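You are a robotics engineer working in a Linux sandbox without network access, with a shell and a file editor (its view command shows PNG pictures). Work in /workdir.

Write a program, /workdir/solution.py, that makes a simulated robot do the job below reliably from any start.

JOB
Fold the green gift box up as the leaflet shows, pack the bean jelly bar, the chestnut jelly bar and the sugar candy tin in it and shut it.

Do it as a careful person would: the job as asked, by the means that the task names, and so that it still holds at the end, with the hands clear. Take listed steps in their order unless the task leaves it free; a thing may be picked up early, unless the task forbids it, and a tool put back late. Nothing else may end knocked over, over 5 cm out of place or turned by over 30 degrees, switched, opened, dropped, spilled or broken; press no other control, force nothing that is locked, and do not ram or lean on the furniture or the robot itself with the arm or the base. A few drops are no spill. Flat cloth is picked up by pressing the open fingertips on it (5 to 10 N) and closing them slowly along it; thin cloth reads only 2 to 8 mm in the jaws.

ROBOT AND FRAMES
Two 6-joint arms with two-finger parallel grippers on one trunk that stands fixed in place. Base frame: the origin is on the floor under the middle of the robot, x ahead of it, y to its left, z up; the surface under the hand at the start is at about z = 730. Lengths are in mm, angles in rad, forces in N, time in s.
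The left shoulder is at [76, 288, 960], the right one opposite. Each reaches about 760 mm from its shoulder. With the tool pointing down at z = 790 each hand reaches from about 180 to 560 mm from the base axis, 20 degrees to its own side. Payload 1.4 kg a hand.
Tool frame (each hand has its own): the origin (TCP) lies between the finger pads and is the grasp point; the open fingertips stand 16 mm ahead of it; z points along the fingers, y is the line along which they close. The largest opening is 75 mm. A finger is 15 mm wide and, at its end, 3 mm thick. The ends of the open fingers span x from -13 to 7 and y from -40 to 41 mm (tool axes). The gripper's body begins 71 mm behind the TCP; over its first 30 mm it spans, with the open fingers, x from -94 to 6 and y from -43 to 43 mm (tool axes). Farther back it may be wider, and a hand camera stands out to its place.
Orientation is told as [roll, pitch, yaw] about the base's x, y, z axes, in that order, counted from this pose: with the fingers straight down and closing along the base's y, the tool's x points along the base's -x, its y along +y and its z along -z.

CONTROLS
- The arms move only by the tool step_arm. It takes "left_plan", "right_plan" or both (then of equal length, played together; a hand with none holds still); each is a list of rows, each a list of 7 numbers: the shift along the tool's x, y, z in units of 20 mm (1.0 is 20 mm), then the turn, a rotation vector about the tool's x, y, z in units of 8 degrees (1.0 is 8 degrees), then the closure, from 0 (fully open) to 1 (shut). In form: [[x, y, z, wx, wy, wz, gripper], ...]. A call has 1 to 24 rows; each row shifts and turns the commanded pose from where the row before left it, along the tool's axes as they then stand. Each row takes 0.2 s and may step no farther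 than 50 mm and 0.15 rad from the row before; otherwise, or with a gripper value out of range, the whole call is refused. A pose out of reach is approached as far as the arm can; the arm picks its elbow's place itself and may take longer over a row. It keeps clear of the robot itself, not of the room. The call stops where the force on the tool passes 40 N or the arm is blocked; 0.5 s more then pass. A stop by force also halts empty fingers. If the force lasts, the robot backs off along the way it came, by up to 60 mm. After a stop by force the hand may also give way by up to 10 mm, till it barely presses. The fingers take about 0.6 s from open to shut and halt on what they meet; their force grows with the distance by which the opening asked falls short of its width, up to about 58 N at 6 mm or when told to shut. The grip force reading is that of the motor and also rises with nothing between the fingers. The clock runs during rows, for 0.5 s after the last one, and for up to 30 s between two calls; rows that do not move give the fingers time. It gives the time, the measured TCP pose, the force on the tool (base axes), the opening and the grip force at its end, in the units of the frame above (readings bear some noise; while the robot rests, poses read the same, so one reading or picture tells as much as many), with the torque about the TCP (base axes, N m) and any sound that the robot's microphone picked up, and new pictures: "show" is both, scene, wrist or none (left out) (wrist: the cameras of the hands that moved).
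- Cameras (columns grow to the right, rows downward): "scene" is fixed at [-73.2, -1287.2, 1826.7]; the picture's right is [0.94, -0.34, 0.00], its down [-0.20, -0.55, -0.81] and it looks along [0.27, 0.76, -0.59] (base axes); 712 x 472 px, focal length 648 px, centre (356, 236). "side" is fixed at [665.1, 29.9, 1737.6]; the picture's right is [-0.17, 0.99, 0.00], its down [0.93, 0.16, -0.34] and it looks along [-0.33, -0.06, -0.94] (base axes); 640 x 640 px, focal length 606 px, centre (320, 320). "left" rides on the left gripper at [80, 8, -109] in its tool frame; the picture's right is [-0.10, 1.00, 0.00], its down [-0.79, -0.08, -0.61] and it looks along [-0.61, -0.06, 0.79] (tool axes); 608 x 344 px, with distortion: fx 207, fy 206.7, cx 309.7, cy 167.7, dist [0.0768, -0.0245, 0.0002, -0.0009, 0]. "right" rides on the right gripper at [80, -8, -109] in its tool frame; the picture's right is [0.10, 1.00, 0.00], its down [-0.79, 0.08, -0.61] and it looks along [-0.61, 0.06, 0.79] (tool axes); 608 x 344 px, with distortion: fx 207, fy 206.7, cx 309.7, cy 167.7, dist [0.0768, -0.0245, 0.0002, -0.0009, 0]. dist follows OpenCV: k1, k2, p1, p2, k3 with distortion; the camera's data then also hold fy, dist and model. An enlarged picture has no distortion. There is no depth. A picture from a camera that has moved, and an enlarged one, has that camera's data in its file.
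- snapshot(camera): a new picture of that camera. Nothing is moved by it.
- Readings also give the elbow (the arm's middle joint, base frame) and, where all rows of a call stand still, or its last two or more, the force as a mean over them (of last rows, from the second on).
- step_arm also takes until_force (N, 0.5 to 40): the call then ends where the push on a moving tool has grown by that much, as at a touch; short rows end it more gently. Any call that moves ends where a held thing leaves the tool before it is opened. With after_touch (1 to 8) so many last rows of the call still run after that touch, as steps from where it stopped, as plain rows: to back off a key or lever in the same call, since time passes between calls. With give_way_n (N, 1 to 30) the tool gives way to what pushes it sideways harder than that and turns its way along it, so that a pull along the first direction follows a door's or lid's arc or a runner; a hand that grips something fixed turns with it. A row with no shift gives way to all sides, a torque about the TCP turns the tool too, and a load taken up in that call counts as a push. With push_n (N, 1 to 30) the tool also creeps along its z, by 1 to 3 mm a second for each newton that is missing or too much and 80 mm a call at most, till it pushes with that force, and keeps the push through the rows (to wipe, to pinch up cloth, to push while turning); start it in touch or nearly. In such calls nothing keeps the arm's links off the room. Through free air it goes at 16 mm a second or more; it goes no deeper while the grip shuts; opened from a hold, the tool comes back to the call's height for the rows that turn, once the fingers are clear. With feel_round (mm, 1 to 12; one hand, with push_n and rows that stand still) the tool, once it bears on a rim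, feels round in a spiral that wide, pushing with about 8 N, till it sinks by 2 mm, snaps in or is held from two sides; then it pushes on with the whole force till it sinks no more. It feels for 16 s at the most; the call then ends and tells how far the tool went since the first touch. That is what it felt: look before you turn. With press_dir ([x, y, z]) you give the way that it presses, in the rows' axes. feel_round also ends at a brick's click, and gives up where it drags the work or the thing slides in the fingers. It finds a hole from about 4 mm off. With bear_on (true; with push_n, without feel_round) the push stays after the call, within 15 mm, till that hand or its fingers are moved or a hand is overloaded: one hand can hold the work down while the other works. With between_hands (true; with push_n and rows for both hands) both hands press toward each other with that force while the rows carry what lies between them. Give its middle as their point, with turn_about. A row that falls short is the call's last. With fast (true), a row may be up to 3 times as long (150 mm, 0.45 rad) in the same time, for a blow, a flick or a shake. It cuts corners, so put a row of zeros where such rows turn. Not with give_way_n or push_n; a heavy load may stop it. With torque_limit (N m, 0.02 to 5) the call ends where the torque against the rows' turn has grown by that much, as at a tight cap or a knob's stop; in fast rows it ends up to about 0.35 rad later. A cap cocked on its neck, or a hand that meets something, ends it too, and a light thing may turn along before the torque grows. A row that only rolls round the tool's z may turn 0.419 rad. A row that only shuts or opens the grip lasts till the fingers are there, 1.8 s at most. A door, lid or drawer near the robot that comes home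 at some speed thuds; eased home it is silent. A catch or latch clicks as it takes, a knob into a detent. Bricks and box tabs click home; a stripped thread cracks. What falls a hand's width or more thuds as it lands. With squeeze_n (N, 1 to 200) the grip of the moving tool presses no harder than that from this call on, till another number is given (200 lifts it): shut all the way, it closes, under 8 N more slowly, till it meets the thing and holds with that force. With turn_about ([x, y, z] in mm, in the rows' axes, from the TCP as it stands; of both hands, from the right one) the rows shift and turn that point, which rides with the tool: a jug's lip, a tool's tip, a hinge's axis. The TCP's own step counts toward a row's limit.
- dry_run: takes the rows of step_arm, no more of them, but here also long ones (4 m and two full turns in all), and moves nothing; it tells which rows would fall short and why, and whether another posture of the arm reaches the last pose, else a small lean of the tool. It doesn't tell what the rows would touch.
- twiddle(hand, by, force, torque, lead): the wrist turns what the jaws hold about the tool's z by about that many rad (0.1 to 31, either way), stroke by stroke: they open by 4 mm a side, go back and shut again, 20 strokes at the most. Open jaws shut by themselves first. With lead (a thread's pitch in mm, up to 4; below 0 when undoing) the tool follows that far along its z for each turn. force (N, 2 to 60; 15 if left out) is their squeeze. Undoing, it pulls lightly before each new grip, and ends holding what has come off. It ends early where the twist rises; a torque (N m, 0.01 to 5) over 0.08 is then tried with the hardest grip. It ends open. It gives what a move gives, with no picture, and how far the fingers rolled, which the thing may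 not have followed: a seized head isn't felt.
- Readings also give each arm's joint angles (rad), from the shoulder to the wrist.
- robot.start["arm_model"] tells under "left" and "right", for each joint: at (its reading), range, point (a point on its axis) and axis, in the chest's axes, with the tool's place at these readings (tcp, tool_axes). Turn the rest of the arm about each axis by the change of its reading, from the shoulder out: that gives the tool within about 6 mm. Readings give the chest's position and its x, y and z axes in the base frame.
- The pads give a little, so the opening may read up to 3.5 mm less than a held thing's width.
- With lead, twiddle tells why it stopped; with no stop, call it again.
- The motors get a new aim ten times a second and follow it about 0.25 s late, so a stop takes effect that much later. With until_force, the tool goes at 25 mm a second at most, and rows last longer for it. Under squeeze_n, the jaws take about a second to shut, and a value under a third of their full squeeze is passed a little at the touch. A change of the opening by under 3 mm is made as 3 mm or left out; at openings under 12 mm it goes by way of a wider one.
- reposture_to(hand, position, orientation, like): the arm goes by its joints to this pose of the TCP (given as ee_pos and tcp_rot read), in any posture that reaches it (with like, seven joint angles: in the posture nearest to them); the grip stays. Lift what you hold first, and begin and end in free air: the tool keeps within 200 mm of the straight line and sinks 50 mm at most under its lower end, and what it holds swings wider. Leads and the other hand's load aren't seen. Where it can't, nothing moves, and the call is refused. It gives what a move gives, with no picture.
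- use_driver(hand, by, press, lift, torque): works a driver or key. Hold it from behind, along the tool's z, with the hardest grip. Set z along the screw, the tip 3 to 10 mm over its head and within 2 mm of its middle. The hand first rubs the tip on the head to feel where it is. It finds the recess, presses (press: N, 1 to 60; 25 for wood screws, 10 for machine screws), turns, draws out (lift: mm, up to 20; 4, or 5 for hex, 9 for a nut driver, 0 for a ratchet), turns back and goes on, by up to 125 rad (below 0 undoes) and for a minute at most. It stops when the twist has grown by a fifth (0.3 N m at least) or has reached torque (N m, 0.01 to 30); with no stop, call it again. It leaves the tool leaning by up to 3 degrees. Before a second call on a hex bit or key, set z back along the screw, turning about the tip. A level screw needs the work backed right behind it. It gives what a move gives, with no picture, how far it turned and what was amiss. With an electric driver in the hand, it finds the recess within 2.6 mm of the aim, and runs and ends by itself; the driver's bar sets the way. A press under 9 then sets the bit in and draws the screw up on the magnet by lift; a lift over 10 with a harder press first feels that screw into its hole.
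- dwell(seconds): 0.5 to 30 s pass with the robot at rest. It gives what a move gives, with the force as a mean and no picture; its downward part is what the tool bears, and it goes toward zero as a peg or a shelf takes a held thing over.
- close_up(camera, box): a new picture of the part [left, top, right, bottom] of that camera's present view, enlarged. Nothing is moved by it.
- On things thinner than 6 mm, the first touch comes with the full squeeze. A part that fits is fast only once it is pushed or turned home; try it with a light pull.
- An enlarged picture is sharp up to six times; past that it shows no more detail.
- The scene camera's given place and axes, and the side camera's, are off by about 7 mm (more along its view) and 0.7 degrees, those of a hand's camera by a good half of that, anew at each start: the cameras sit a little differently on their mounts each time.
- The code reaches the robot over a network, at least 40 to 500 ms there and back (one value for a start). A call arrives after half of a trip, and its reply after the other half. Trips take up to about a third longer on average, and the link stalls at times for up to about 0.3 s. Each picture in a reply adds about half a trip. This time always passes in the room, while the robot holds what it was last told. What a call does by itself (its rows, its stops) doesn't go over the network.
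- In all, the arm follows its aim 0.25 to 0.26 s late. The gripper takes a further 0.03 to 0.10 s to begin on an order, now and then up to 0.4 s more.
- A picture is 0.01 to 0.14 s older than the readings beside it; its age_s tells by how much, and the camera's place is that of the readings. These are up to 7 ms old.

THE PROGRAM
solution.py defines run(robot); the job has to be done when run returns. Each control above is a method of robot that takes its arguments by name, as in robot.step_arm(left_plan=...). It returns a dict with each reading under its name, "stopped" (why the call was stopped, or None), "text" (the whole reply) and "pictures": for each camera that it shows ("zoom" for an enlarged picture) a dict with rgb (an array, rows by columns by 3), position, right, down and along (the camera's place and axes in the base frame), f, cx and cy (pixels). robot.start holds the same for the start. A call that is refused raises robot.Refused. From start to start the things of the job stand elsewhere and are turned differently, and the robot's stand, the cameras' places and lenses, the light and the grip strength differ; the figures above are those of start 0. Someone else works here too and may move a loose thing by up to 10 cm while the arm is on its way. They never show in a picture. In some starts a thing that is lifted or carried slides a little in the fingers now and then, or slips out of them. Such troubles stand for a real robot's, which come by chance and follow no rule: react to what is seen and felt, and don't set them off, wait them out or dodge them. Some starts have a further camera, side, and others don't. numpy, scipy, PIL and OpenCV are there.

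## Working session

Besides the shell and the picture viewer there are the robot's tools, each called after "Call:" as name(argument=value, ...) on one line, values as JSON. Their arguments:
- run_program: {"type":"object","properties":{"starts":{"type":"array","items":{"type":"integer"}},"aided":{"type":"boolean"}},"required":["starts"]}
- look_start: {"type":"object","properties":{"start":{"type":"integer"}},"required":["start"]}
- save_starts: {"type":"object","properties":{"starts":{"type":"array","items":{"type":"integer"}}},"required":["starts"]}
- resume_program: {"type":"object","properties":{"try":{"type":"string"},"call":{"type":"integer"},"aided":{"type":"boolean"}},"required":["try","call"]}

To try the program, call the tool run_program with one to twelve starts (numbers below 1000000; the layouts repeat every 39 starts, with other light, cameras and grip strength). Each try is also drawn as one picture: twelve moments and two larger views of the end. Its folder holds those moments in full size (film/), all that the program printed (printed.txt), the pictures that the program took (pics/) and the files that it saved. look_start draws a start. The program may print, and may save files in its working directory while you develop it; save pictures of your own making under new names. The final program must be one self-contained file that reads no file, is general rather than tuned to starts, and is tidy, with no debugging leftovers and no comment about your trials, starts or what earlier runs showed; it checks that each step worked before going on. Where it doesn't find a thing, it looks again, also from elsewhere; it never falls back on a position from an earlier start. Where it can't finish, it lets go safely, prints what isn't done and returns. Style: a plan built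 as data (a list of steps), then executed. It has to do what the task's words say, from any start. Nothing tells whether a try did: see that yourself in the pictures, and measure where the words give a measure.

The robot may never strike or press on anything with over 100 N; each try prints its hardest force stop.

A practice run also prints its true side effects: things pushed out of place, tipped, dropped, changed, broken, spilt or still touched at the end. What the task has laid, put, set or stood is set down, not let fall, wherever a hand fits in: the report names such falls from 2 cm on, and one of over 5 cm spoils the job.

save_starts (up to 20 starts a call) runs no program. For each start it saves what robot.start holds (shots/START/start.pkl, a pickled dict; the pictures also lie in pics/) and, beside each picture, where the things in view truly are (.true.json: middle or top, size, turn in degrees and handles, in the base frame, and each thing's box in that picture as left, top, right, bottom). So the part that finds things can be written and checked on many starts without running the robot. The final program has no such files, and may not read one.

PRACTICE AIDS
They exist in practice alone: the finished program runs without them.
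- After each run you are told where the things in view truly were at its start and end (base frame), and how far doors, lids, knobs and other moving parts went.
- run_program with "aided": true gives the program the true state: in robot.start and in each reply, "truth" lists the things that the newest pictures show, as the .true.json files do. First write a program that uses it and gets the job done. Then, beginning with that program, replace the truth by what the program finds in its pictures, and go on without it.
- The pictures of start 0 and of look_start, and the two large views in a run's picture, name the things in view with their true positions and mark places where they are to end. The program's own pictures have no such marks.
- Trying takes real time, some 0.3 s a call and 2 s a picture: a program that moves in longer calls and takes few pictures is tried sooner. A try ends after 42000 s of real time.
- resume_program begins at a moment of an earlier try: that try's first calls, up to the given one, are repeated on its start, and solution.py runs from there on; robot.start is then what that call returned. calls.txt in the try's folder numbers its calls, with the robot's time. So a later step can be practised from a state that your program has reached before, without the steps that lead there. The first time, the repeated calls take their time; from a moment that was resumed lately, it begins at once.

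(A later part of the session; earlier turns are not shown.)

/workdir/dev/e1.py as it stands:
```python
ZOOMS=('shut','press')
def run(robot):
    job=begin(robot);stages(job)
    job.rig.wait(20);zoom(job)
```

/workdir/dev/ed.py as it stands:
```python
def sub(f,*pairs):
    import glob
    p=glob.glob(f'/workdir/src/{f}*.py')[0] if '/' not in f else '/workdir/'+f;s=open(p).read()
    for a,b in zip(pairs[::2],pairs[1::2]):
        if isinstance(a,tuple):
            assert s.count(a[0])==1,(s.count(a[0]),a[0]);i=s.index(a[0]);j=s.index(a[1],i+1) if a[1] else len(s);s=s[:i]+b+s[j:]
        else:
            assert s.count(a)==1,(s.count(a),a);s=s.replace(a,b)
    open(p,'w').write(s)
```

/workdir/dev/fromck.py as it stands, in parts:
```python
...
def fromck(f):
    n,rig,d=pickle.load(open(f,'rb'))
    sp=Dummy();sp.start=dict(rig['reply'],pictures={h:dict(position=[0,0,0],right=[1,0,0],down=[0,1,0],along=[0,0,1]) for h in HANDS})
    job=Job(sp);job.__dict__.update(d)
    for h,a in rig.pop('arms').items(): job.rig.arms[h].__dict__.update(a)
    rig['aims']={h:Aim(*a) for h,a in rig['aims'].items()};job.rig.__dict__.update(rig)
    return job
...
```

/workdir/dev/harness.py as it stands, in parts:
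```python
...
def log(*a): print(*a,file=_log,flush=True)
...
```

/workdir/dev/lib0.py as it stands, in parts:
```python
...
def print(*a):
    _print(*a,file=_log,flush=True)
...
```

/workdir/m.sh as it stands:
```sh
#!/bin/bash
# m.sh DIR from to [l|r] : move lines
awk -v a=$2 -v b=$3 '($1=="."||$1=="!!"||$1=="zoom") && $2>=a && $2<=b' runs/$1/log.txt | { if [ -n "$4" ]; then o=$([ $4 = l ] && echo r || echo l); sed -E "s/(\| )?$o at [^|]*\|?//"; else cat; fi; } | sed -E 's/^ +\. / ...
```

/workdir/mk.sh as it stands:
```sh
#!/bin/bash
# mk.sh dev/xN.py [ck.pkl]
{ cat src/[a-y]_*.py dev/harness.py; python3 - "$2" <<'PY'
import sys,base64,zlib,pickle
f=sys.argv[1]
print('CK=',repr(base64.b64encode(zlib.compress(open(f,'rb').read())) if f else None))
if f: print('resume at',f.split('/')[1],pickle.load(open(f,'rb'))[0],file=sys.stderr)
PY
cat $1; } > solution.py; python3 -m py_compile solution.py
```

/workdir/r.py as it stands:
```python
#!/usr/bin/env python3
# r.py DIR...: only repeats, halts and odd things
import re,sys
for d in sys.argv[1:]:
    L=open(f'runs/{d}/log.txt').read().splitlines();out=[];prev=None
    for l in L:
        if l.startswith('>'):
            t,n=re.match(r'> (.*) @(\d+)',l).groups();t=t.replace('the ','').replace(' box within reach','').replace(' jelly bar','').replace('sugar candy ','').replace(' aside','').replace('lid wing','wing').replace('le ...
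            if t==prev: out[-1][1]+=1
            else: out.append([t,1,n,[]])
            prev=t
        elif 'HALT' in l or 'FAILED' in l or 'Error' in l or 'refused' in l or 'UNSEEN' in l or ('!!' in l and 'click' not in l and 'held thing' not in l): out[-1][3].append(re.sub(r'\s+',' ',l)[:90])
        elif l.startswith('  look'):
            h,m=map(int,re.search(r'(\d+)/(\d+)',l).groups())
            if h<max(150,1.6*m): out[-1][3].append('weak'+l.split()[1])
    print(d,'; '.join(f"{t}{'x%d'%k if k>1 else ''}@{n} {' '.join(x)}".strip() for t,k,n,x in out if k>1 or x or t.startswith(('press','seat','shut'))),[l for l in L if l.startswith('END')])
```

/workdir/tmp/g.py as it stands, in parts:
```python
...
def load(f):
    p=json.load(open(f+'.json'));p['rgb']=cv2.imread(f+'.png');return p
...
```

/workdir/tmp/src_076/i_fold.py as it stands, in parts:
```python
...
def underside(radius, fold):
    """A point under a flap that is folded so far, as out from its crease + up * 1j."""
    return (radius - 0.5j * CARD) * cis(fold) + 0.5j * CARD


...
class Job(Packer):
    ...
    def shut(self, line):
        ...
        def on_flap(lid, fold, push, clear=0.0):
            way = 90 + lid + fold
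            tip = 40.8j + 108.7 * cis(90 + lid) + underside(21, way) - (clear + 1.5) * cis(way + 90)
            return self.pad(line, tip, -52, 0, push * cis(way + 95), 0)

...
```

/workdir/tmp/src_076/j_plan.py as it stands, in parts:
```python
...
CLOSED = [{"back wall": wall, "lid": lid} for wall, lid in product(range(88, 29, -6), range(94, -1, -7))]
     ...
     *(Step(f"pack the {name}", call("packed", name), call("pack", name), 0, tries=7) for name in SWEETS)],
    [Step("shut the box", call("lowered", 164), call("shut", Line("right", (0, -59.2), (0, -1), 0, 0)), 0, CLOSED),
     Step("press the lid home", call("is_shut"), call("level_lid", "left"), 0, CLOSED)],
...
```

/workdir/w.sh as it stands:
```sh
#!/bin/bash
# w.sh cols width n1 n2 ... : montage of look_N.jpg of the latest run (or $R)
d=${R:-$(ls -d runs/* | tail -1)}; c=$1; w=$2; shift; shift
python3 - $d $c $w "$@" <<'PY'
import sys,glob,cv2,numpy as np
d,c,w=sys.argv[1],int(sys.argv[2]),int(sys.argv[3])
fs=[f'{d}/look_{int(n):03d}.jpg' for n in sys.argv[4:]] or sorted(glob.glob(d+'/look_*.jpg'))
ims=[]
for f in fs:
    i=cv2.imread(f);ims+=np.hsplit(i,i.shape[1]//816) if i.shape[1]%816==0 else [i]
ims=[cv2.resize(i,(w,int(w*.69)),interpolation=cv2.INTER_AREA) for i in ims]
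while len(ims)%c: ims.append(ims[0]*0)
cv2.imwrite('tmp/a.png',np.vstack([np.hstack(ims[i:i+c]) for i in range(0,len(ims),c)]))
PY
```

```bash
cd /workdir && ./s.py 076_start17 85 150; ./m.sh 076_start17 103 112; ./s.py 076_start17 345 530 | cut -c1-900; grep 'table' runs/076_start17/log.txt | head -2
```

```text
076_start17 
lay @85 |93 525/8 [380 77] -71
loosen left side @93 |103 542/11 [381 78] -71 LS10(13)
fold left side @103 dry ['5, 6 ', '5 '] !! 107 stopped in row 9 (left hand): the arm was blocked (hand on something outside) HALT 107 stopped in row 9 (left hand): the arm was blocked (hand on something outside) |114 531/8 [378 78] -70 LS15
fold left side @114 |135 538/11 [380 79] -70 LS83
loosen right side @135 |148 510/17 [384 77] -73 RS15 RW16
fold right side @148 |173 636/75 [385 78] -73 RS85 RFE-12 RBE-10
105 r at [27 -6 0] aim [25 0 3] f[0 0 -13] F[1 -1 17] g0
106 l at [-26 127 -1] aim [-25 127 3] f[0 0 -2] F[-1 -2 2] g63 | r at [27 -6 0] aim [25 0 3] f[0 0 -13] F[1 -1 16] g0
 !! 107 stopped in row 9 (left hand): the arm was blocked (hand on something outside); the commanded pose is now the measured one
108 l at [-29 86 69] aim [-28 88 70] f[0 0 0] F[0 1 -1] g73 | r at [28 2 64] aim [25 5 70] f[0 0 0] F[0 0 0] g10
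076_start17 
fold back wall @348 dry ['15, 16 '] dry ['14, 15, 16, 17 '] dry ['14, 15, 16, 17 '] dry ['15 '] |361 565/155 [411 92] -101 BW37(40) FLAP58
pack bean jelly bar @361 sweet 364 bean [386 344] 97 bench [-72 243] ([-14, 4], 0, 0, 739) !! 367 stopped in row 10 (left hand): the held thing left the tool HALT 367 stopped in row 10 (left hand): the held thing left the tool |373 553/161 [410 91] -101 sweet 373 bean [388 301] 106 bench [-63 202] ([-16, 0], -1, 0, 739)
pack bean jelly bar @373 sweet 376 bean [391 304] 107 bench [-61 206] ([-13, 3], 0, 0, 739) |382 227/31 [411 90] -101 sweet 387 bean [435 62] 168 bench [29 -22] ([-12, -2], -1, 0, 742) |390 545/168 [411 92] -101
pack chestnut jelly bar @390 sweet 393 chest [502 369] 0 bench [36 289] ([-13, 3], 0, 0, 739) |399 284/82 [411 91] -102 LID5 RW98 sweet 404 chest [444 101] 169 bench [31 16] ([-14, -1], 1, 0, 742) |407 527/178 [411 92] -101 LID5(1)
pack sugar candy tin @407 sweet 410 sugar [297 305] 150 bench [-154 187] ([-13, 3], -76, 0, 739) |415 438/78 [411 90] -101 LID5 RW94 sweet 420 sugar [375 94] 15 bench [-35 -4] ([-13, -1], -19, 0, 742) |423 537/176 [411 92] -101 LID5(1)
shut box @423 zoom 427 [426, 92, 731], 259, 0) LS90 LFE90 RFE90 RS90 FW89 WT94 IW86 LW97 FLAP60 RW95 zoom 430 [425, 92, 731], 259, 0) LFE90 RFE90 LBE92 FW89 WT94 IW86 BW91 LW97 RBE92 LID65 FLAP59 zoom 432 [425, 92, 731], 259, 0) LFE90 LBE92 FW89 WT94 IW86 BW91 LW97 RBE92 LID65 FLAP59 RW95 zoom 434 [426, 93, 731], 259, 0) LFE90 RFE90 LBE92 FW89 WT94 IW86 BW90 LW97 RBE92 LID64 FLAP87 zoom 436 [426, 93, 731], 259, 0) LFE90 RFE90 LBE92 FW89 WT94 IW86 BW90 LW97 RBE92 LID64 FLAP94 zoom 438 [426, 93, 731], 259, 0) LFE90 RFE90 LBE92 FW89 WT94 IW86 BW87 LW97 RBE92 LID68 FLAP95 zoom 440 [426, 92, 731], 259, 0) LFE90 RFE90 LBE90 FW89 WT94 IW86 BW89 LW96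 RBE90 LID73 FLAP91 zoom 442 [426, 93, 731], 259, 0) LFE90 RFE90 LBE90 FW89 WT94 IW86 BW90 LW96 RBE90 LID73 FLAP91 zoom 444 [426, 93, 731], 259, 0) LFE90 RFE90 LBE90 FW89 WT94 IW86 BW91 LW96 RBE90 LID70 FLAP64 zoom 447 [426, 93, 731], 259, 0) LS90 LF
shut box @450 zoom 453 [426, 93, 731], 259, 0) LS90 LFE90 RFE90 FW89 WT94 IW86 BW51 LW96 LID42 FLAP64 RW94 zoom 455 [426, 93, 731], 259, 0) LFE90 RFE90 LBE90 FW89 WT94 IW86 BW84 LW96 RBE90 LID74 FLAP64 zoom 457 [426, 93, 731], 259, 0) RFE90 LBE90 FW89 WT94 IW86 BW86 LW96 RBE90 LID72 FLAP61 RW94 zoom 459 [426, 94, 731], 259, 0) LFE90 RFE90 LBE90 FW89 WT94 IW86 BW87 LW96 RBE90 LID68 FLAP81 zoom 461 [426, 94, 731], 259, 0) LFE90 RFE90 LBE90 FW89 WT94 IW86 BW86 LW96 RBE90 LID69 FLAP86 zoom 463 [426, 94, 731], 259, 0) LFE90 RFE90 LBE89 FW89 WT94 IW86 BW84 LW96 RBE89 LID72 FLAP92 zoom 465 [426, 94, 731], 259, 0) LFE90 RFE90 LBE89 FW89 WT94 IW86 BW86 LW95 RBE89 LID78 FLAP89 zoom 467 [426, 94, 731], 259, 0) LFE90 RFE90 LBE89 FW89 WT94 IW86 BW86 LW95 RBE89 LID77 FLAP89 zoom 469 [428, 99, 731], 259, 0) LFE90 RFE90 LBE89 FW89 WT94 IW86 BW85 LW95 RBE89 LID78 FLAP88 zoom 472 [428, 99, 731], 259, 0) L
press lid home @475 zoom 479 [428, 98, 731], 259, 0) LS90 LFE90 RFE90 RS90 FW89 WT94 IW86 LW95 LID79 FLAP87 RW93 zoom 482 [428, 98, 731], 259, 0) LS90 LFE90 RFE90 RS90 FW89 WT94 IW86 LW95 LID78 FLAP88 RW93 |485 360/96 [414 98] -100 FLAP70(88)
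press lid home @485 zoom 489 [428, 98, 731], 259, 0) LS90 LFE90 RFE90 RS90 FW89 WT94 IW86 LW95 LID79 FLAP87 RW93 zoom 492 [428, 98, 731], 259, 0) LS90 LFE90 RFE90 RS90 FW89 WT94 IW86 LW95 LID78 FLAP83 RW93 |495 510/97 [412 95] -100 BW50 LID47 FLAP62 LBE91(88) RW93
shut box @495 zoom 498 [426, 94, 731], 260, 0) LS90 LFE90 RFE90 FW89 WT94 IW86 BW51 LW95 LID45 FLAP64 RW93 zoom 501 [426, 94, 731], 260, 0) LFE90 RFE90 LBE89 FW89 WT94 IW86 BW84 LW94 RBE89 LID74 FLAP64 zoom 503 [426, 94, 731], 260, 0) LFE90 LBE89 FW89 WT94 IW86 BW84 LW94 RBE89 LID74 FLAP60 RW92 zoom 505 [427, 97, 731], 260, 0) LFE90 RFE90 LBE89 FW89 WT94 IW86 BW86 LW94 RBE89 LID69 FLAP78 zoom 507 [427, 97, 731], 260, 0) LFE90 RFE90 LBE89 FW89 WT94 IW86 BW84 LW94 RBE89 LID71 FLAP86 zoom 509 [428, 97, 731], 260, 0) LFE90 RFE90 LBE89 FW89 WT94 IW86 BW83 LW94 RBE89 LID72 FLAP96 zoom 511 [427, 95, 731], 260, 0) LFE90 RFE90 LBE89 FW89 WT94 IW86 BW86 LW94 RBE89 LID86 FLAP91 zoom 513 [427, 95, 731], 260, 0) LFE90 RFE90 LBE89 FW89 WT94 IW86 BW86 LW94 RBE89 LID89 FLAP89 zoom 515 [427, 95, 731], 260, 0) LFE90 RFE90 LBE89 FW89 WT94 IW86 BW87 LW94 RBE89 LID94 FLAP85 zoom 518 [427, 96, 731], 260, 0) L
  table 230.0 -302.0 leaflet (array([644., 368.]), 0) box [378.  40.] 12 stations [array([386.,  76.]), array([418.,  92.]), array([418.,  92.])] [array([387., 339.]), array([497., 241.]), array([ 310., -154.])]
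```

```bash
cd /workdir && ./m.sh 076_start17 424 475 | grep -v zoom; R=runs/076_start17 ./w.sh 4 480 434 436 438 440 442 444 457 459 463 465 467 469
```

```text
425 l at [-57 -1 37] aim [-55 0 45] f[1 0 -15] F[-2 1 15] g0
429 r at [6 -1 69] aim [7 0 71] f[-1 0 -3] F[1 -1 4] g69 | l at [-56 -1 37] aim [-55 0 45] f[1 0 -15] F[1 -1 14] g0
431 r at [2 0 28] aim [2 0 30] f[0 0 -2] F[0 0 2] g69 | l at [-59 0 89] aim [-59 0 91] f[0 0 0] F[0 0 0] g0
433 l at [-47 -1 76] aim [-49 0 78] f[4 0 -1] F[-4 1 2] g0 | r at [-1 0 31] aim [2 0 30] f[-3 0 -1] F[3 1 0] g69
435 l at [-44 -1 77] aim [-45 0 77] f[4 0 -1] F[-4 3 1] g0 | r at [-1 -1 31] aim [2 0 30] f[-4 0 -1] F[4 0 0] g69
437 l at [-41 1 77] aim [-43 0 71] f[5 0 0] F[-5 0 3] g0 | r at [0 -1 30] aim [2 0 30] f[-4 0 -1] F[6 -1 3] g69
439 l at [-50 3 51] aim [-49 0 42] f[4 0 0] F[-5 -2 2] g0 | r at [1 -1 34] aim [2 0 30] f[-4 0 -3] F[5 0 6] g69
441 l at [-79 0 66] aim [-80 0 66] f[0 0 0] F[0 -1 0] g0 | r at [3 0 36] aim [2 0 30] f[0 0 -4] F[2 -1 7] g69
443 r at [0 1 32] aim [2 0 30] f[0 0 0] F[-1 1 1] g69
446 r at [188 0 108] aim [189 0 110] f[0 0 0] F[-1 0 1] g69
452 l at [-57 0 37] aim [-55 0 45] f[1 0 -15] F[0 1 14] g0
454 r at [9 -1 66] aim [7 0 71] f[0 0 -3] F[3 -2 3] g69 | l at [-57 0 37] aim [-55 0 45] f[1 0 -15] F[0 0 13] g0
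456 r at [4 -1 26] aim [2 0 30] f[0 0 -2] F[-1 1 1] g69 | l at [-59 -1 89] aim [-59 0 89] f[0 0 0] F[0 -1 0] g0
458 l at [-46 -2 76] aim [-49 0 77] f[4 0 -1] F[-3 0 0] g0 | r at [-1 -1 30] aim [2 0 30] f[-3 0 -1] F[4 -3 0] g69
460 l at [-45 -2 76] aim [-45 0 75] f[4 0 -1] F[-4 1 0] g0 | r at [-1 -1 30] aim [2 0 30] f[-4 0 -1] F[8 -4 0] g69
462 l at [-40 -2 77] aim [-43 0 71] f[5 0 0] F[-4 -1 2] g0 | r at [1 -1 30] aim [2 0 30] f[-4 0 -1] F[5 0 2] g69
464 l at [-49 2 52] aim [-49 0 42] f[4 0 0] F[-4 -2 2] g0 | r at [2 -1 33] aim [2 0 30] f[-3 0 -4] F[7 -2 6] g69
466 l at [-79 1 67] aim [-80 0 66] f[0 0 0] F[1 0 0] g0 | r at [5 -1 35] aim [2 0 30] f[0 0 -4] F[4 0 7] g69
468 r at [0 1 28] aim [2 0 30] f[0 0 0] F[-3 0 0] g69
471 r at [188 1 108] aim [189 0 110] f[0 0 0] F[-1 1 0] g69
```

View /workdir/tmp/a.png

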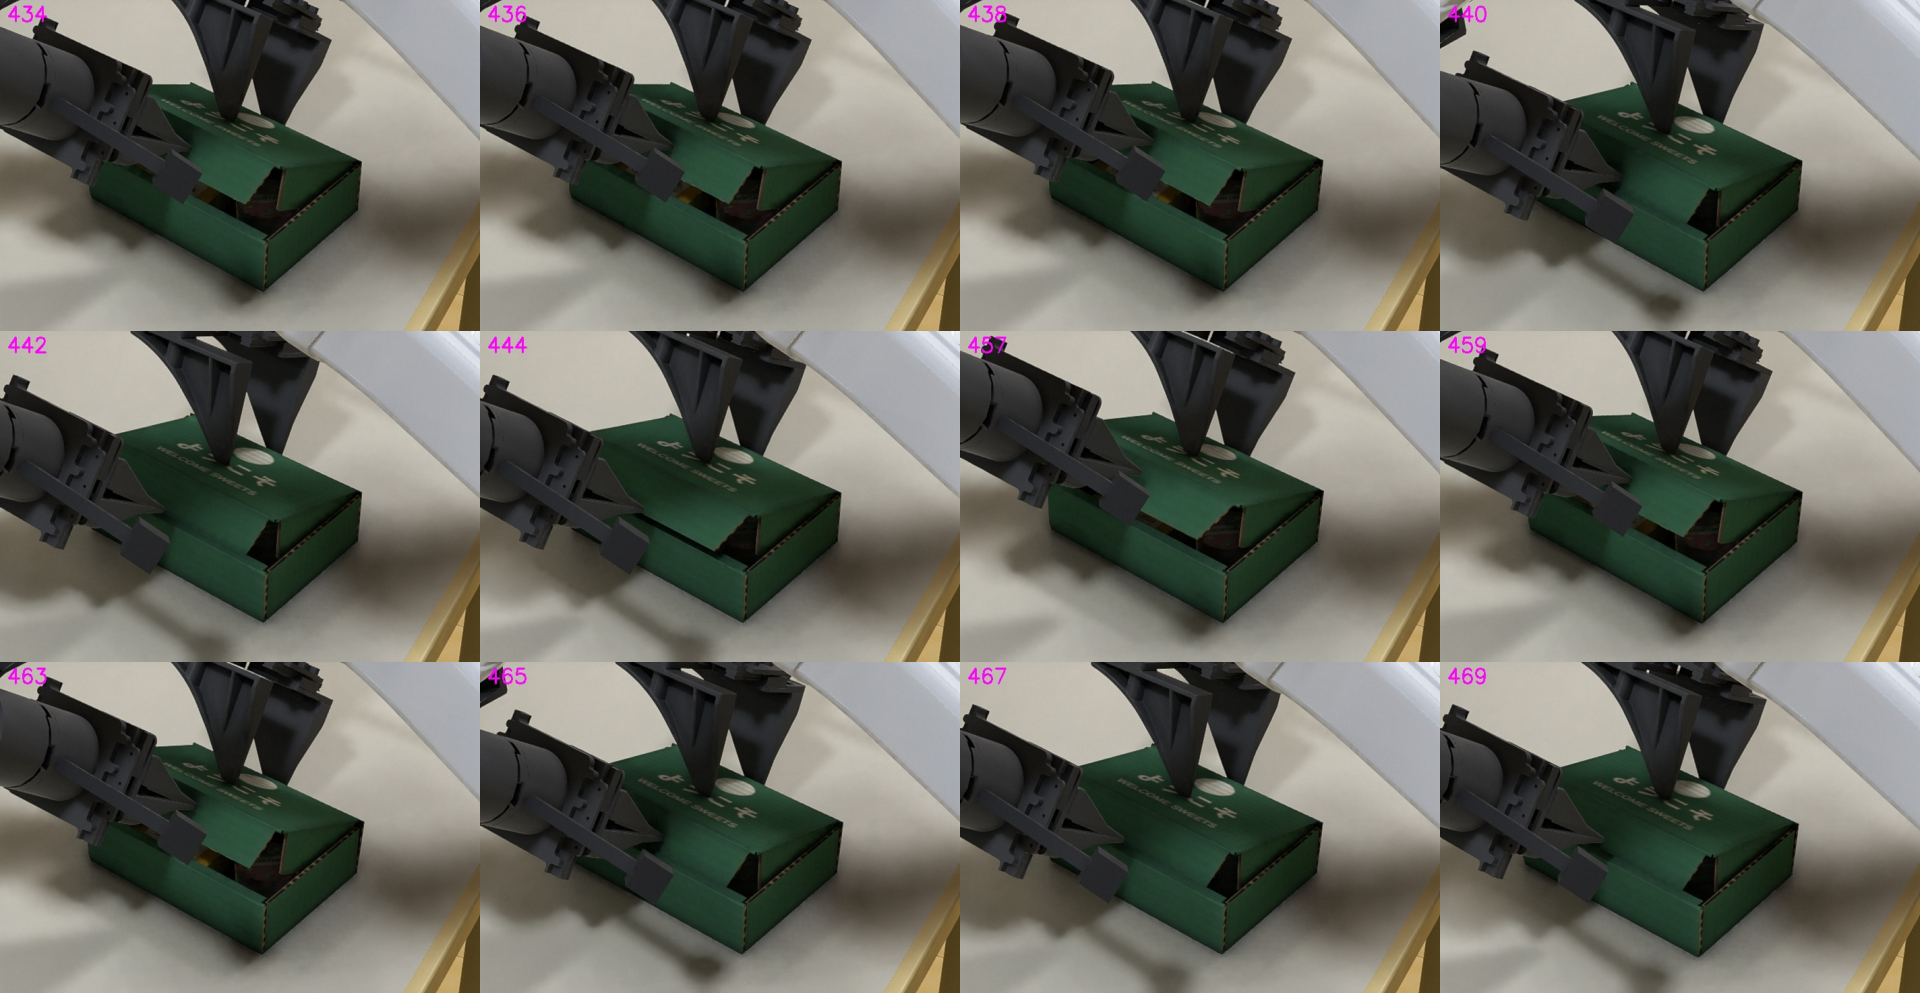

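```bash
cd /workdir && cat > sh.py <<'EOF'
#!/usr/bin/env python3
# sh.py DIRS: per shut attempt, lid angle / flap angle / finger's lever at each stage
import re,sys,numpy as np
for d in sys.argv[1:]:
    L=open(f'runs/{d}/log.txt').read()
    for blk in re.findall(r'> shut the box.*?(?=\n> |\nEND)',L,re.S):
        out=[];fin=None;rz=None
        for l in blk.split('\n')[1:]:
            if l.startswith('      .'):
                m=re.search(r'l at \[(.*?)\] aim \[(.*?)\] f\[(.*?)\]',l);fin=m and [np.array(x.split(),float) for x in m.groups()]
            elif l.startswith('  zoom'):
                A={k:int(v) for k,v in re.findall(r' ([A-Z]+)(-?\d+)',l)}
                if not {'BW','LID','FLAP'}<=set(A): out.append('?');continue
                th=A['BW']+A['LID'];cz=1.5+40.8*np.sin(np.radians(A['BW']))+108.7*np.sin(np.radians(th))
                out.append(f"{th}/{A['FLAP']}"+(f"/{cz-fin[0][2]:.0f}" if fin and fin[2][0]>1.5 else ''))
        print(d[:3]+d[9:],*out[2:])
EOF
chmod +x sh.py; ./sh.py $(cd runs; ls -d 073_* 074_* 075_* 076_*)
```

```text
07310 154/56 152/93/18 151/110/23 170/91/9 179/87 183/83 183/83 183/83
07316 153/56 151/82/15 152/92/12 163/84/15 163/83 163/83 167/26 140/26
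0732 154/67 151/96/18 150/115/22 165/118/19 178/88 184/85 181/85 181/85
0734 156/58 153/92/18 153/106/19 171/91/6 179/87 183/83 183/83 183/83
0734 183/83 183/83/-37 183/83/-38 183/83/-21 183/83 183/83 183/83 183/83
0735 155/61 154/90/15 154/104/15 171/91/7 178/88 183/83 183/83 183/83
0739 154/61 151/92/19 151/103/19 169/91/8 178/88 183/83 183/83 183/83
0740 156/61 153/94/15 153/103/16 153/117/21 167/116/21 179/87 181/85 182/85 ?
0741 155/60 152/94/15 151/105/20 151/112/21 166/114/23 174/90 181/86 181/85 ?
0744 155/67 151/94/18 150/106/22 150/113/24 165/115/21 174/90 183/83 183/83 ?
07516 154/51 153/89/15 152/95/17 153/99/17 169/103/19 176/89 177/88 ?
0756 155/64 153/96/16 153/106/17 153/113/18 166/118/22 177/89 178/88 ?
0757 156/62 153/96/16 153/105/16 152/110/18 167/114/20 174/90 182/84 183/84 ?
0758 155/62 152/90/16 152/99/16 153/107/18 168/110/19 175/89 177/89 ?
07612 155/62 153/98/16 152/107/18 152/114/20 166/116/21 175/89 177/89 ?
07613 153/63 151/97/18 150/111/25 150/116/23 166/114/19 173/90 177/88 178/88 ?
07614 155/65 150/97/20 150/107/20 150/115/23 165/116/23 173/90 177/88 178/88 ?
07615 155/65 151/96/18 151/108/20 152/118/21 166/117/20 177/88 177/88 ?
07617 156/59 154/87/14 154/94/13 155/95/11 162/91/25 163/91 161/64 ?
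07617 158/61 155/81/12 155/86/12 156/92/9 164/89/20 163/89 163/88 ?
07617 158/60 155/78/12 155/86/13 155/96/13 172/91/8 175/89 181/85 182/85 ?
07619 156/65 153/93/14 153/106/18 152/113/19 166/116/20 173/90 179/87 179/87 ?
```

```bash
cd /workdir && cat > dev/t2.py <<'EOF'
import re,sys,numpy as np
for d in sys.argv[1:]:
    L=open(f'runs/{d}/log.txt').read()
    for blk in re.findall(r'> shut the box.*?(?=\n> |\nEND)',L,re.S):
        out=[]
        for l in blk.split('\n')[1:]:
            if l.startswith('      .'):
                g={}
                for h in 'lr':
                    m=re.search(h+r' at \[(.*?)\] aim \[(.*?)\] f\[(.*?)\]',l);g[h]=m and [np.array(x.split(),float) for x in m.groups()]
            elif l.startswith('  zoom'):
                A={k:int(v) for k,v in re.findall(r' ([A-Z]+)(-?\d+)',l)}
                if not {'BW','LID','FLAP'}<=set(A) or not(g['l'] and g['r']): out.append('?');continue
                out.append(f"{A['BW']}+{A['LID']}={A['BW']+A['LID']} r{g['r'][0][2]-g['r'][1][2]:+.0f} l{g['l'][0][2]:.0f}/{g['l'][1][2]:.0f} |")
        print(d[:3]+d[9:],*out[2:7])
EOF
python3 dev/t2.py $(cd runs; ls -d 074_start[014] 075_* 076_*)
```

```text
0740 91+65=156 r-1 l87/90 | 89+64=153 r+4 l77/79 | 89+64=153 r+4 l76/76 | 89+64=153 r+5 l71/71 | 91+76=167 r+2 l46/48 |
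0741 91+64=155 r-2 l90/91 | 90+62=152 r+3 l78/77 | 89+62=151 r+4 l75/74 | 89+62=151 r+4 l74/71 | 91+75=166 r+1 l46/45 |
0744 91+64=155 r-1 l87/88 | 89+62=151 r+5 l77/77 | 89+61=150 r+5 l75/74 | 89+61=150 r+6 l73/70 | 91+74=165 r+2 l49/45 |
07516 91+63=154 r-1 l97/94 | 90+63=153 r+3 l77/73 | 86+66=152 r+3 l76/70 | 83+70=153 r+2 l74/66 | 86+83=169 r-1 l44/40 |
0756 91+64=155 r-2 l86/89 | 90+63=153 r+3 l76/79 | 90+63=153 r+3 l75/77 | 90+63=153 r+3 l74/73 | 90+76=166 r+0 l47/46 |
0757 91+65=156 r-3 l87/89 | 90+63=153 r+3 l76/78 | 90+63=153 r+3 l76/77 | 89+63=152 r+4 l75/72 | 91+76=167 r+1 l47/45 |
0758 91+64=155 r-2 l88/90 | 90+62=152 r+3 l77/78 | 90+62=152 r+3 l77/75 | 89+64=153 r+3 l74/70 | 91+77=168 r-1 l46/44 |
07612 91+64=155 r-2 l89/90 | 90+63=153 r+2 l76/77 | 89+63=152 r+2 l75/75 | 89+63=152 r+3 l73/71 | 91+75=166 r+1 l48/46 |
07613 91+62=153 r-2 l88/89 | 90+61=151 r+3 l77/78 | 90+60=150 r+4 l72/75 | 90+60=150 r+4 l74/75 | 91+75=166 r+0 l50/49 |
07614 91+64=155 r-3 l87/89 | 90+60=150 r+3 l77/78 | 90+60=150 r+3 l77/76 | 90+60=150 r+4 l74/71 | 91+74=165 r+0 l47/45 |
07615 91+64=155 r-3 l85/89 | 89+62=151 r+2 l77/80 | 89+62=151 r+3 l75/77 | 90+62=152 r+3 l72/74 | 91+75=166 r+1 l49/51 |
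07617 91+65=156 r-2 l89/91 | 90+64=154 r+1 l76/78 | 90+64=154 r+1 l77/77 | 87+68=155 r+0 l77/71 | 89+73=162 r+4 l51/42 |
07617 86+72=158 r-4 l89/89 | 87+68=155 r+0 l76/77 | 86+69=155 r+0 l76/75 | 84+72=156 r+0 l77/71 | 86+78=164 r+3 l52/42 |
07617 84+74=158 r-5 l88/89 | 86+69=155 r+0 l76/78 | 84+71=155 r+0 l75/76 | 83+72=155 r+0 l75/72 | 86+86=172 r-5 l49/45 |
07619 91+65=156 r-3 l88/89 | 89+64=153 r+2 l78/77 | 89+64=153 r+3 l74/74 | 89+63=152 r+4 l74/71 | 91+75=166 r+1 l49/45 |
```

```bash
cd /workdir && python3 - <<'EOF'
exec(open('dev/ed.py').read())
sub('i','underside(21, way)','underside(24.5, way)')
sub('j','''(0, -1), 0, 0)), 0, CLOSED),''','''(0, -1), 0, 0)), 0, CLOSED, 6),''')
EOF
cat > rs.sh <<'EOF'
#!/bin/bash
# rs.sh DIR N [dev file]: build a resume at checkpoint N and print the call number to give
./mk.sh ${3:-dev/e1.py} runs/$1/ck_$(printf %03d $2).pkl 2>/dev/null
awk -v n=$2 '$4!="dry_run"{k++} k==n{print "resume call",$1,$4; exit}' runs/$1/calls.txt
EOF
chmod +x rs.sh; head -3 runs/076_start17/calls.txt; ./rs.sh 076_start17 423; python3 - <<'EOF'
import pickle
print(pickle.load(open('/workdir/runs/076_start17/ck_423.pkl','rb'))[1]['reply']['t'])
EOF
awk '$1>=432 && $1<=446' runs/076_start17/calls.txt | tr '\n' ';'
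```

```text
1 3.0 s step_arm
2 3.9 s reposture_to
3 4.9 s reposture_to
resume call 448 snapshot
1178.8
432 1142.3 s snapshot;433 1147.7 s step_arm;434 1151.5 s step_arm;435 1151.7 s snapshot;436 1154.9 s step_arm;437 1159.4 s step_arm;438 1164.0 s step_arm;439 1164.2 s snapshot;440 1164.6 s snapshot;441 1166.7 s step_arm;442 1169.5 s step_arm;443 1171.8 s step_arm;444 1174.2 s step_arm;445 1174.4 s snapshot;446 1178.8 s step_arm;
```

Call:
resume_program(try="076_start17", call=448, aided=true)

```text
start 17: the program ran to its end; ended at 1311 s after 41 calls; force stops 0; side effects: none; picture: runs/077_start17/film.png
truly, at the start (base frame, mm): green gift box middle [393.0, 41.0, 731.0], turned -78.0 degrees; bean jelly bar middle [400.0, 340.0, 739.0], turned -83.0 degrees; green gift box inside top [394.0, 41.0, 733.0], turned -78.0 degrees; chestnut jelly bar middle [511.0, 240.0, 739.0], turned -125.0 degrees; sugar candy tin middle [324.0, -154.0, 739.0], turned -108.0 degrees; green gift box inner wall middle [268.0, 15.0, 731.0], turned to -0.0 degrees (shut 90.0, open 0.0); green gift box wall top middle [291.0, 20.0, 731.0], turned to -0.0 degrees (shut 90.0, open 0.0); green gift box front wall middle [315.0, 25.0, 731.0], turned to -0.0 degrees (shut 90.0, open 0.0); green gift box right front ear middle [333.0, -75.0, 731.0], turned to -0.0 degrees (shut 90.0, open 0.0); green gift box left side middle [372.0, 141.0, 731.0], turned to 0.0 degrees (shut 90.0, open 0.0); green gift box left back ear middle [450.0, 157.0, 731.0], turned to 0.0 degrees (shut 90.0, open 0.0); green gift box left front ear middle [293.0, 124.0, 731.0], turned to -0.0 degrees (shut 90.0, open 0.0); green gift box right side middle [413.0, -59.0, 731.0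], turned to 0.0 degrees (shut 90.0, open 0.0); green gift box left lid wing middle [528.0, 162.0, 731.0], turned to 0.0 degrees (shut 90.0, open 0.0); green gift box back wall middle [471.0, 57.0, 731.0], turned to -0.0 degrees (shut 90.0, open 0.0); green gift box right back ear middle [491.0, -43.0, 731.0], turned to 0.0 degrees (shut 90.0, open 0.0)
truly, at the end (base frame, mm): green gift box middle [426.0, 93.0, 731.0], turned 169.0 degrees; bean jelly bar middle [447.0, 65.0, 742.0], turned -12.0 degrees; green gift box inside top [425.0, 91.0, 733.0], turned 169.0 degrees; chestnut jelly bar middle [458.0, 103.0, 742.0], turned 168.0 degrees; sugar candy tin middle [388.0, 96.0, 742.0], turned -146.0 degrees; green gift box wall top middle [437.0, 148.0, 772.0], turned to 93.5 degrees (shut 90.0, open 0.0); green gift box lid middle [424.0, 86.0, 772.0], turned to 93.2 degrees (shut 90.0, open 0.0); green gift box lid flap middle [435.0, 140.0, 756.0], turned to 86.1 degrees (shut 90.0, open 0.0); green gift box right front ear middle [382.0, 159.0, 752.0], turned to 89.5 degrees (shut 90.0, open 0.0); green gift box front wall middle [437.0, 151.0, 752.0], turned to 89.3 degrees (shut 90.0, open 0.0); green gift box inner wall middle [436.0, 144.0, 752.0], turned to 85.5 degrees (shut 90.0, open 0.0); green gift box left back ear middle [472.0, 27.0, 752.0], turned to 89.3 degrees (shut 90.0, open 0.0); green gift box back wall middle [414.0, 34.0, 752.0], turned to 86.9 degrees (shut 90.0, open 0.0); green gift box right lid wing middle [350.0, 103.0, 757.0], turned to 94.1 degrees (shut 90.0, open 0.0); green gift box right side middle [346.0, 109.0, 752.0], turned to 89.7 degrees (shut 90.0, open 0.0); green gift box left front ear middle [492.0, 137.0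, 752.0], turned to 89.5 degrees (shut 90.0, open 0.0)
truly, parts that move: green gift box inner wall turns from 90 (shut) to 0 (open) degrees: -0 at the start, -0 to 110.3 on the way, 85.5 at the end; green gift box wall top turns from 90 (shut) to 0 (open) degrees: -0 at the start, -0 to 96.4 on the way, 93.5 at the end; green gift box front wall turns from 90 (shut) to 0 (open) degrees: -0 at the start, -0 to 90.2 on the way, 89.3 at the end; green gift box right front ear turns from 90 (shut) to 0 (open) degrees: -0 at the start, -23.9 to 146.1 on the way, 89.5 at the end; green gift box left side turns from 90 (shut) to 0 (open) degrees: 0 at the start, 0 to 137.9 on the way, 89.6 at the end; green gift box left back ear turns from 90 (shut) to 0 (open) degrees: 0 at the start, -7.4 to 156.2 on the way, 89.3 at the end; green gift box left front ear turns from 90 (shut) to 0 (open) degrees: -0 at the start, -7.5 to 151 on the way, 89.5 at the end; green gift box right side turns from 90 (shut) to 0 (open) degrees: 0 at the start, 0 to 144.4 on the way, 89.7 at the end
```

```bash
cd /workdir && ./sh.py 077_start17; python3 dev/t2.py 077_start17; ./r.py 077_start17; grep -n '> shut' runs/076_start14/log.txt; ./rs.sh 076_start14 $(grep -m1 -oP '> shut the box @\K\d+' runs/076_start14/log.txt)
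```

```text
07717 156/59 153/91/19 153/102/20 153/109/22 168/109/21 177/88 179/87 ?
07717 91+65=156 r-2 l87/89 | 91+62=153 r+1 l73/74 | 90+63=153 r+2 l72/73 | 89+64=153 r+2 l70/68 | 90+78=168 r-1 l44/43 |
077_start17 shut box@423; press lid home@451 ['END @461 t1285']
305:> shut the box @434 t1196
resume call 455 snapshot
```

Call:
resume_program(try="076_start14", call=455, aided=true)

```text
start 14: the program ran to its end; ended at 1332 s after 41 calls; force stops 0; side effects: none; picture: runs/078_start14/film.png
truly, at the start (base frame, mm): green gift box middle [341.0, 89.0, 731.0], turned -107.0 degrees; bean jelly bar middle [431.0, 381.0, 739.0], turned 159.0 degrees; green gift box inside top [343.0, 89.0, 733.0], turned -107.0 degrees; chestnut jelly bar middle [367.0, 271.0, 739.0], turned 149.0 degrees; sugar candy tin middle [261.0, -141.0, 739.0], turned -68.0 degrees; green gift box right front ear middle [234.0, 15.0, 731.0], turned to -0.0 degrees (shut 90.0, open 0.0); green gift box right side middle [311.0, -9.0, 731.0], turned to 0.0 degrees (shut 90.0, open 0.0); green gift box front wall middle [265.0, 112.0, 731.0], turned to -0.0 degrees (shut 90.0, open 0.0); green gift box right back ear middle [387.0, -31.0, 731.0], turned to 0.0 degrees (shut 90.0, open 0.0); green gift box wall top middle [242.0, 119.0, 731.0], turned to -0.0 degrees (shut 90.0, open 0.0); green gift box inner wall middle [219.0, 126.0, 731.0], turned to -0.0 degrees (shut 90.0, open 0.0); green gift box back wall middle [417.0, 66.0, 731.0], turned to -0.0 degrees (shut 90.0, open 0.0); green gift box left front ear middle [293.0, 210.0, 731.0], turned to -0.0 degrees (shut 90.0, open 0.0); green gift box left side middle [371.0, 187.0, 731.0], turned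 to 0.0 degrees (shut 90.0, open 0.0); green gift box right lid wing middle [464.0, -45.0, 731.0], turned to 0.0 degrees (shut 90.0, open 0.0); green gift box left back ear middle [446.0, 163.0, 731.0], turned to 0.0 degrees (shut 90.0, open 0.0)
truly, at the end (base frame, mm): green gift box middle [406.0, 106.0, 731.0], turned 167.0 degrees; green gift box inside top [405.0, 104.0, 733.0], turned 167.0 degrees; chestnut jelly bar middle [436.0, 116.0, 742.0], turned 166.0 degrees; sugar candy tin middle [366.0, 112.0, 742.0], turned -43.0 degrees; green gift box wall top middle [419.0, 160.0, 772.0], turned to 91.0 degrees (shut 90.0, open 0.0); green gift box lid middle [404.0, 99.0, 772.0], turned to 93.1 degrees (shut 90.0, open 0.0); green gift box lid flap middle [417.0, 152.0, 756.0], turned to 86.2 degrees (shut 90.0, open 0.0); green gift box right front ear middle [364.0, 173.0, 752.0], turned to 89.5 degrees (shut 90.0, open 0.0); green gift box inner wall middle [418.0, 157.0, 752.0], turned to 88.1 degrees (shut 90.0, open 0.0); green gift box front wall middle [420.0, 164.0, 752.0], turned to 89.3 degrees (shut 90.0, open 0.0); green gift box right lid wing middle [331.0, 119.0, 758.0], turned to 96.2 degrees (shut 90.0, open 0.0); green gift box right side middle [326.0, 125.0, 752.0], turned to 89.9 degrees (shut 90.0, open 0.0); green gift box left back ear middle [449.0, 38.0, 752.0], turned to 89.3 degrees (shut 90.0, open 0.0); green gift box back wall middle [392.0, 47.0, 752.0], turned to 86.9 degrees (shut 90.0, open 0.0); green gift box left front ear middle [473.0, 147.0, 752.0], turned to 89.5 degrees (shut 90.0, open 0.0); green gift box right back ear middle [336.0, 65.0, 752.0], turned to 89.3 degrees (shut 90.0, open 0.0)
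truly, parts that move: green gift box right front ear turns from 90 (shut) to 0 (open) degrees: -0 at the start, -25.3 to 147.7 on the way, 89.5 at the end; green gift box right side turns from 90 (shut) to 0 (open) degrees: 0 at the start, 0 to 144.9 on the way, 89.9 at the end; green gift box front wall turns from 90 (shut) to 0 (open) degrees: -0 at the start, -0 to 90.6 on the way, 89.3 at the end; green gift box right back ear turns from 90 (shut) to 0 (open) degrees: 0 at the start, -25.3 to 153.8 on the way, 89.3 at the end; green gift box wall top turns from 90 (shut) to 0 (open) degrees: -0 at the start, -0 to 93.7 on the way, 91 at the end; green gift box inner wall turns from 90 (shut) to 0 (open) degrees: -0 at the start, -0 to 109.4 on the way, 88.1 at the end; green gift box back wall turns from 90 (shut) to 0 (open) degrees: -0 at the start, -6.7 to 90.6 on the way, 86.9 at the end; green gift box left front ear turns from 90 (shut) to 0 (open) degrees: -0 at the start, -11.5 to 148.4 on the way, 89.5 at the end
```

```bash
cd /workdir && ./sh.py 078_start14; ./r.py 078_start14; ./mk.sh dev/e1.py; cp -r src tmp/src_079
```

```text
07814 154/65 151/99/21 150/110/26 151/118/24 166/116/23 174/90 175/89 ?
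078_start14 shut box@434; press lid home@462 ['END @472 t1303']
```

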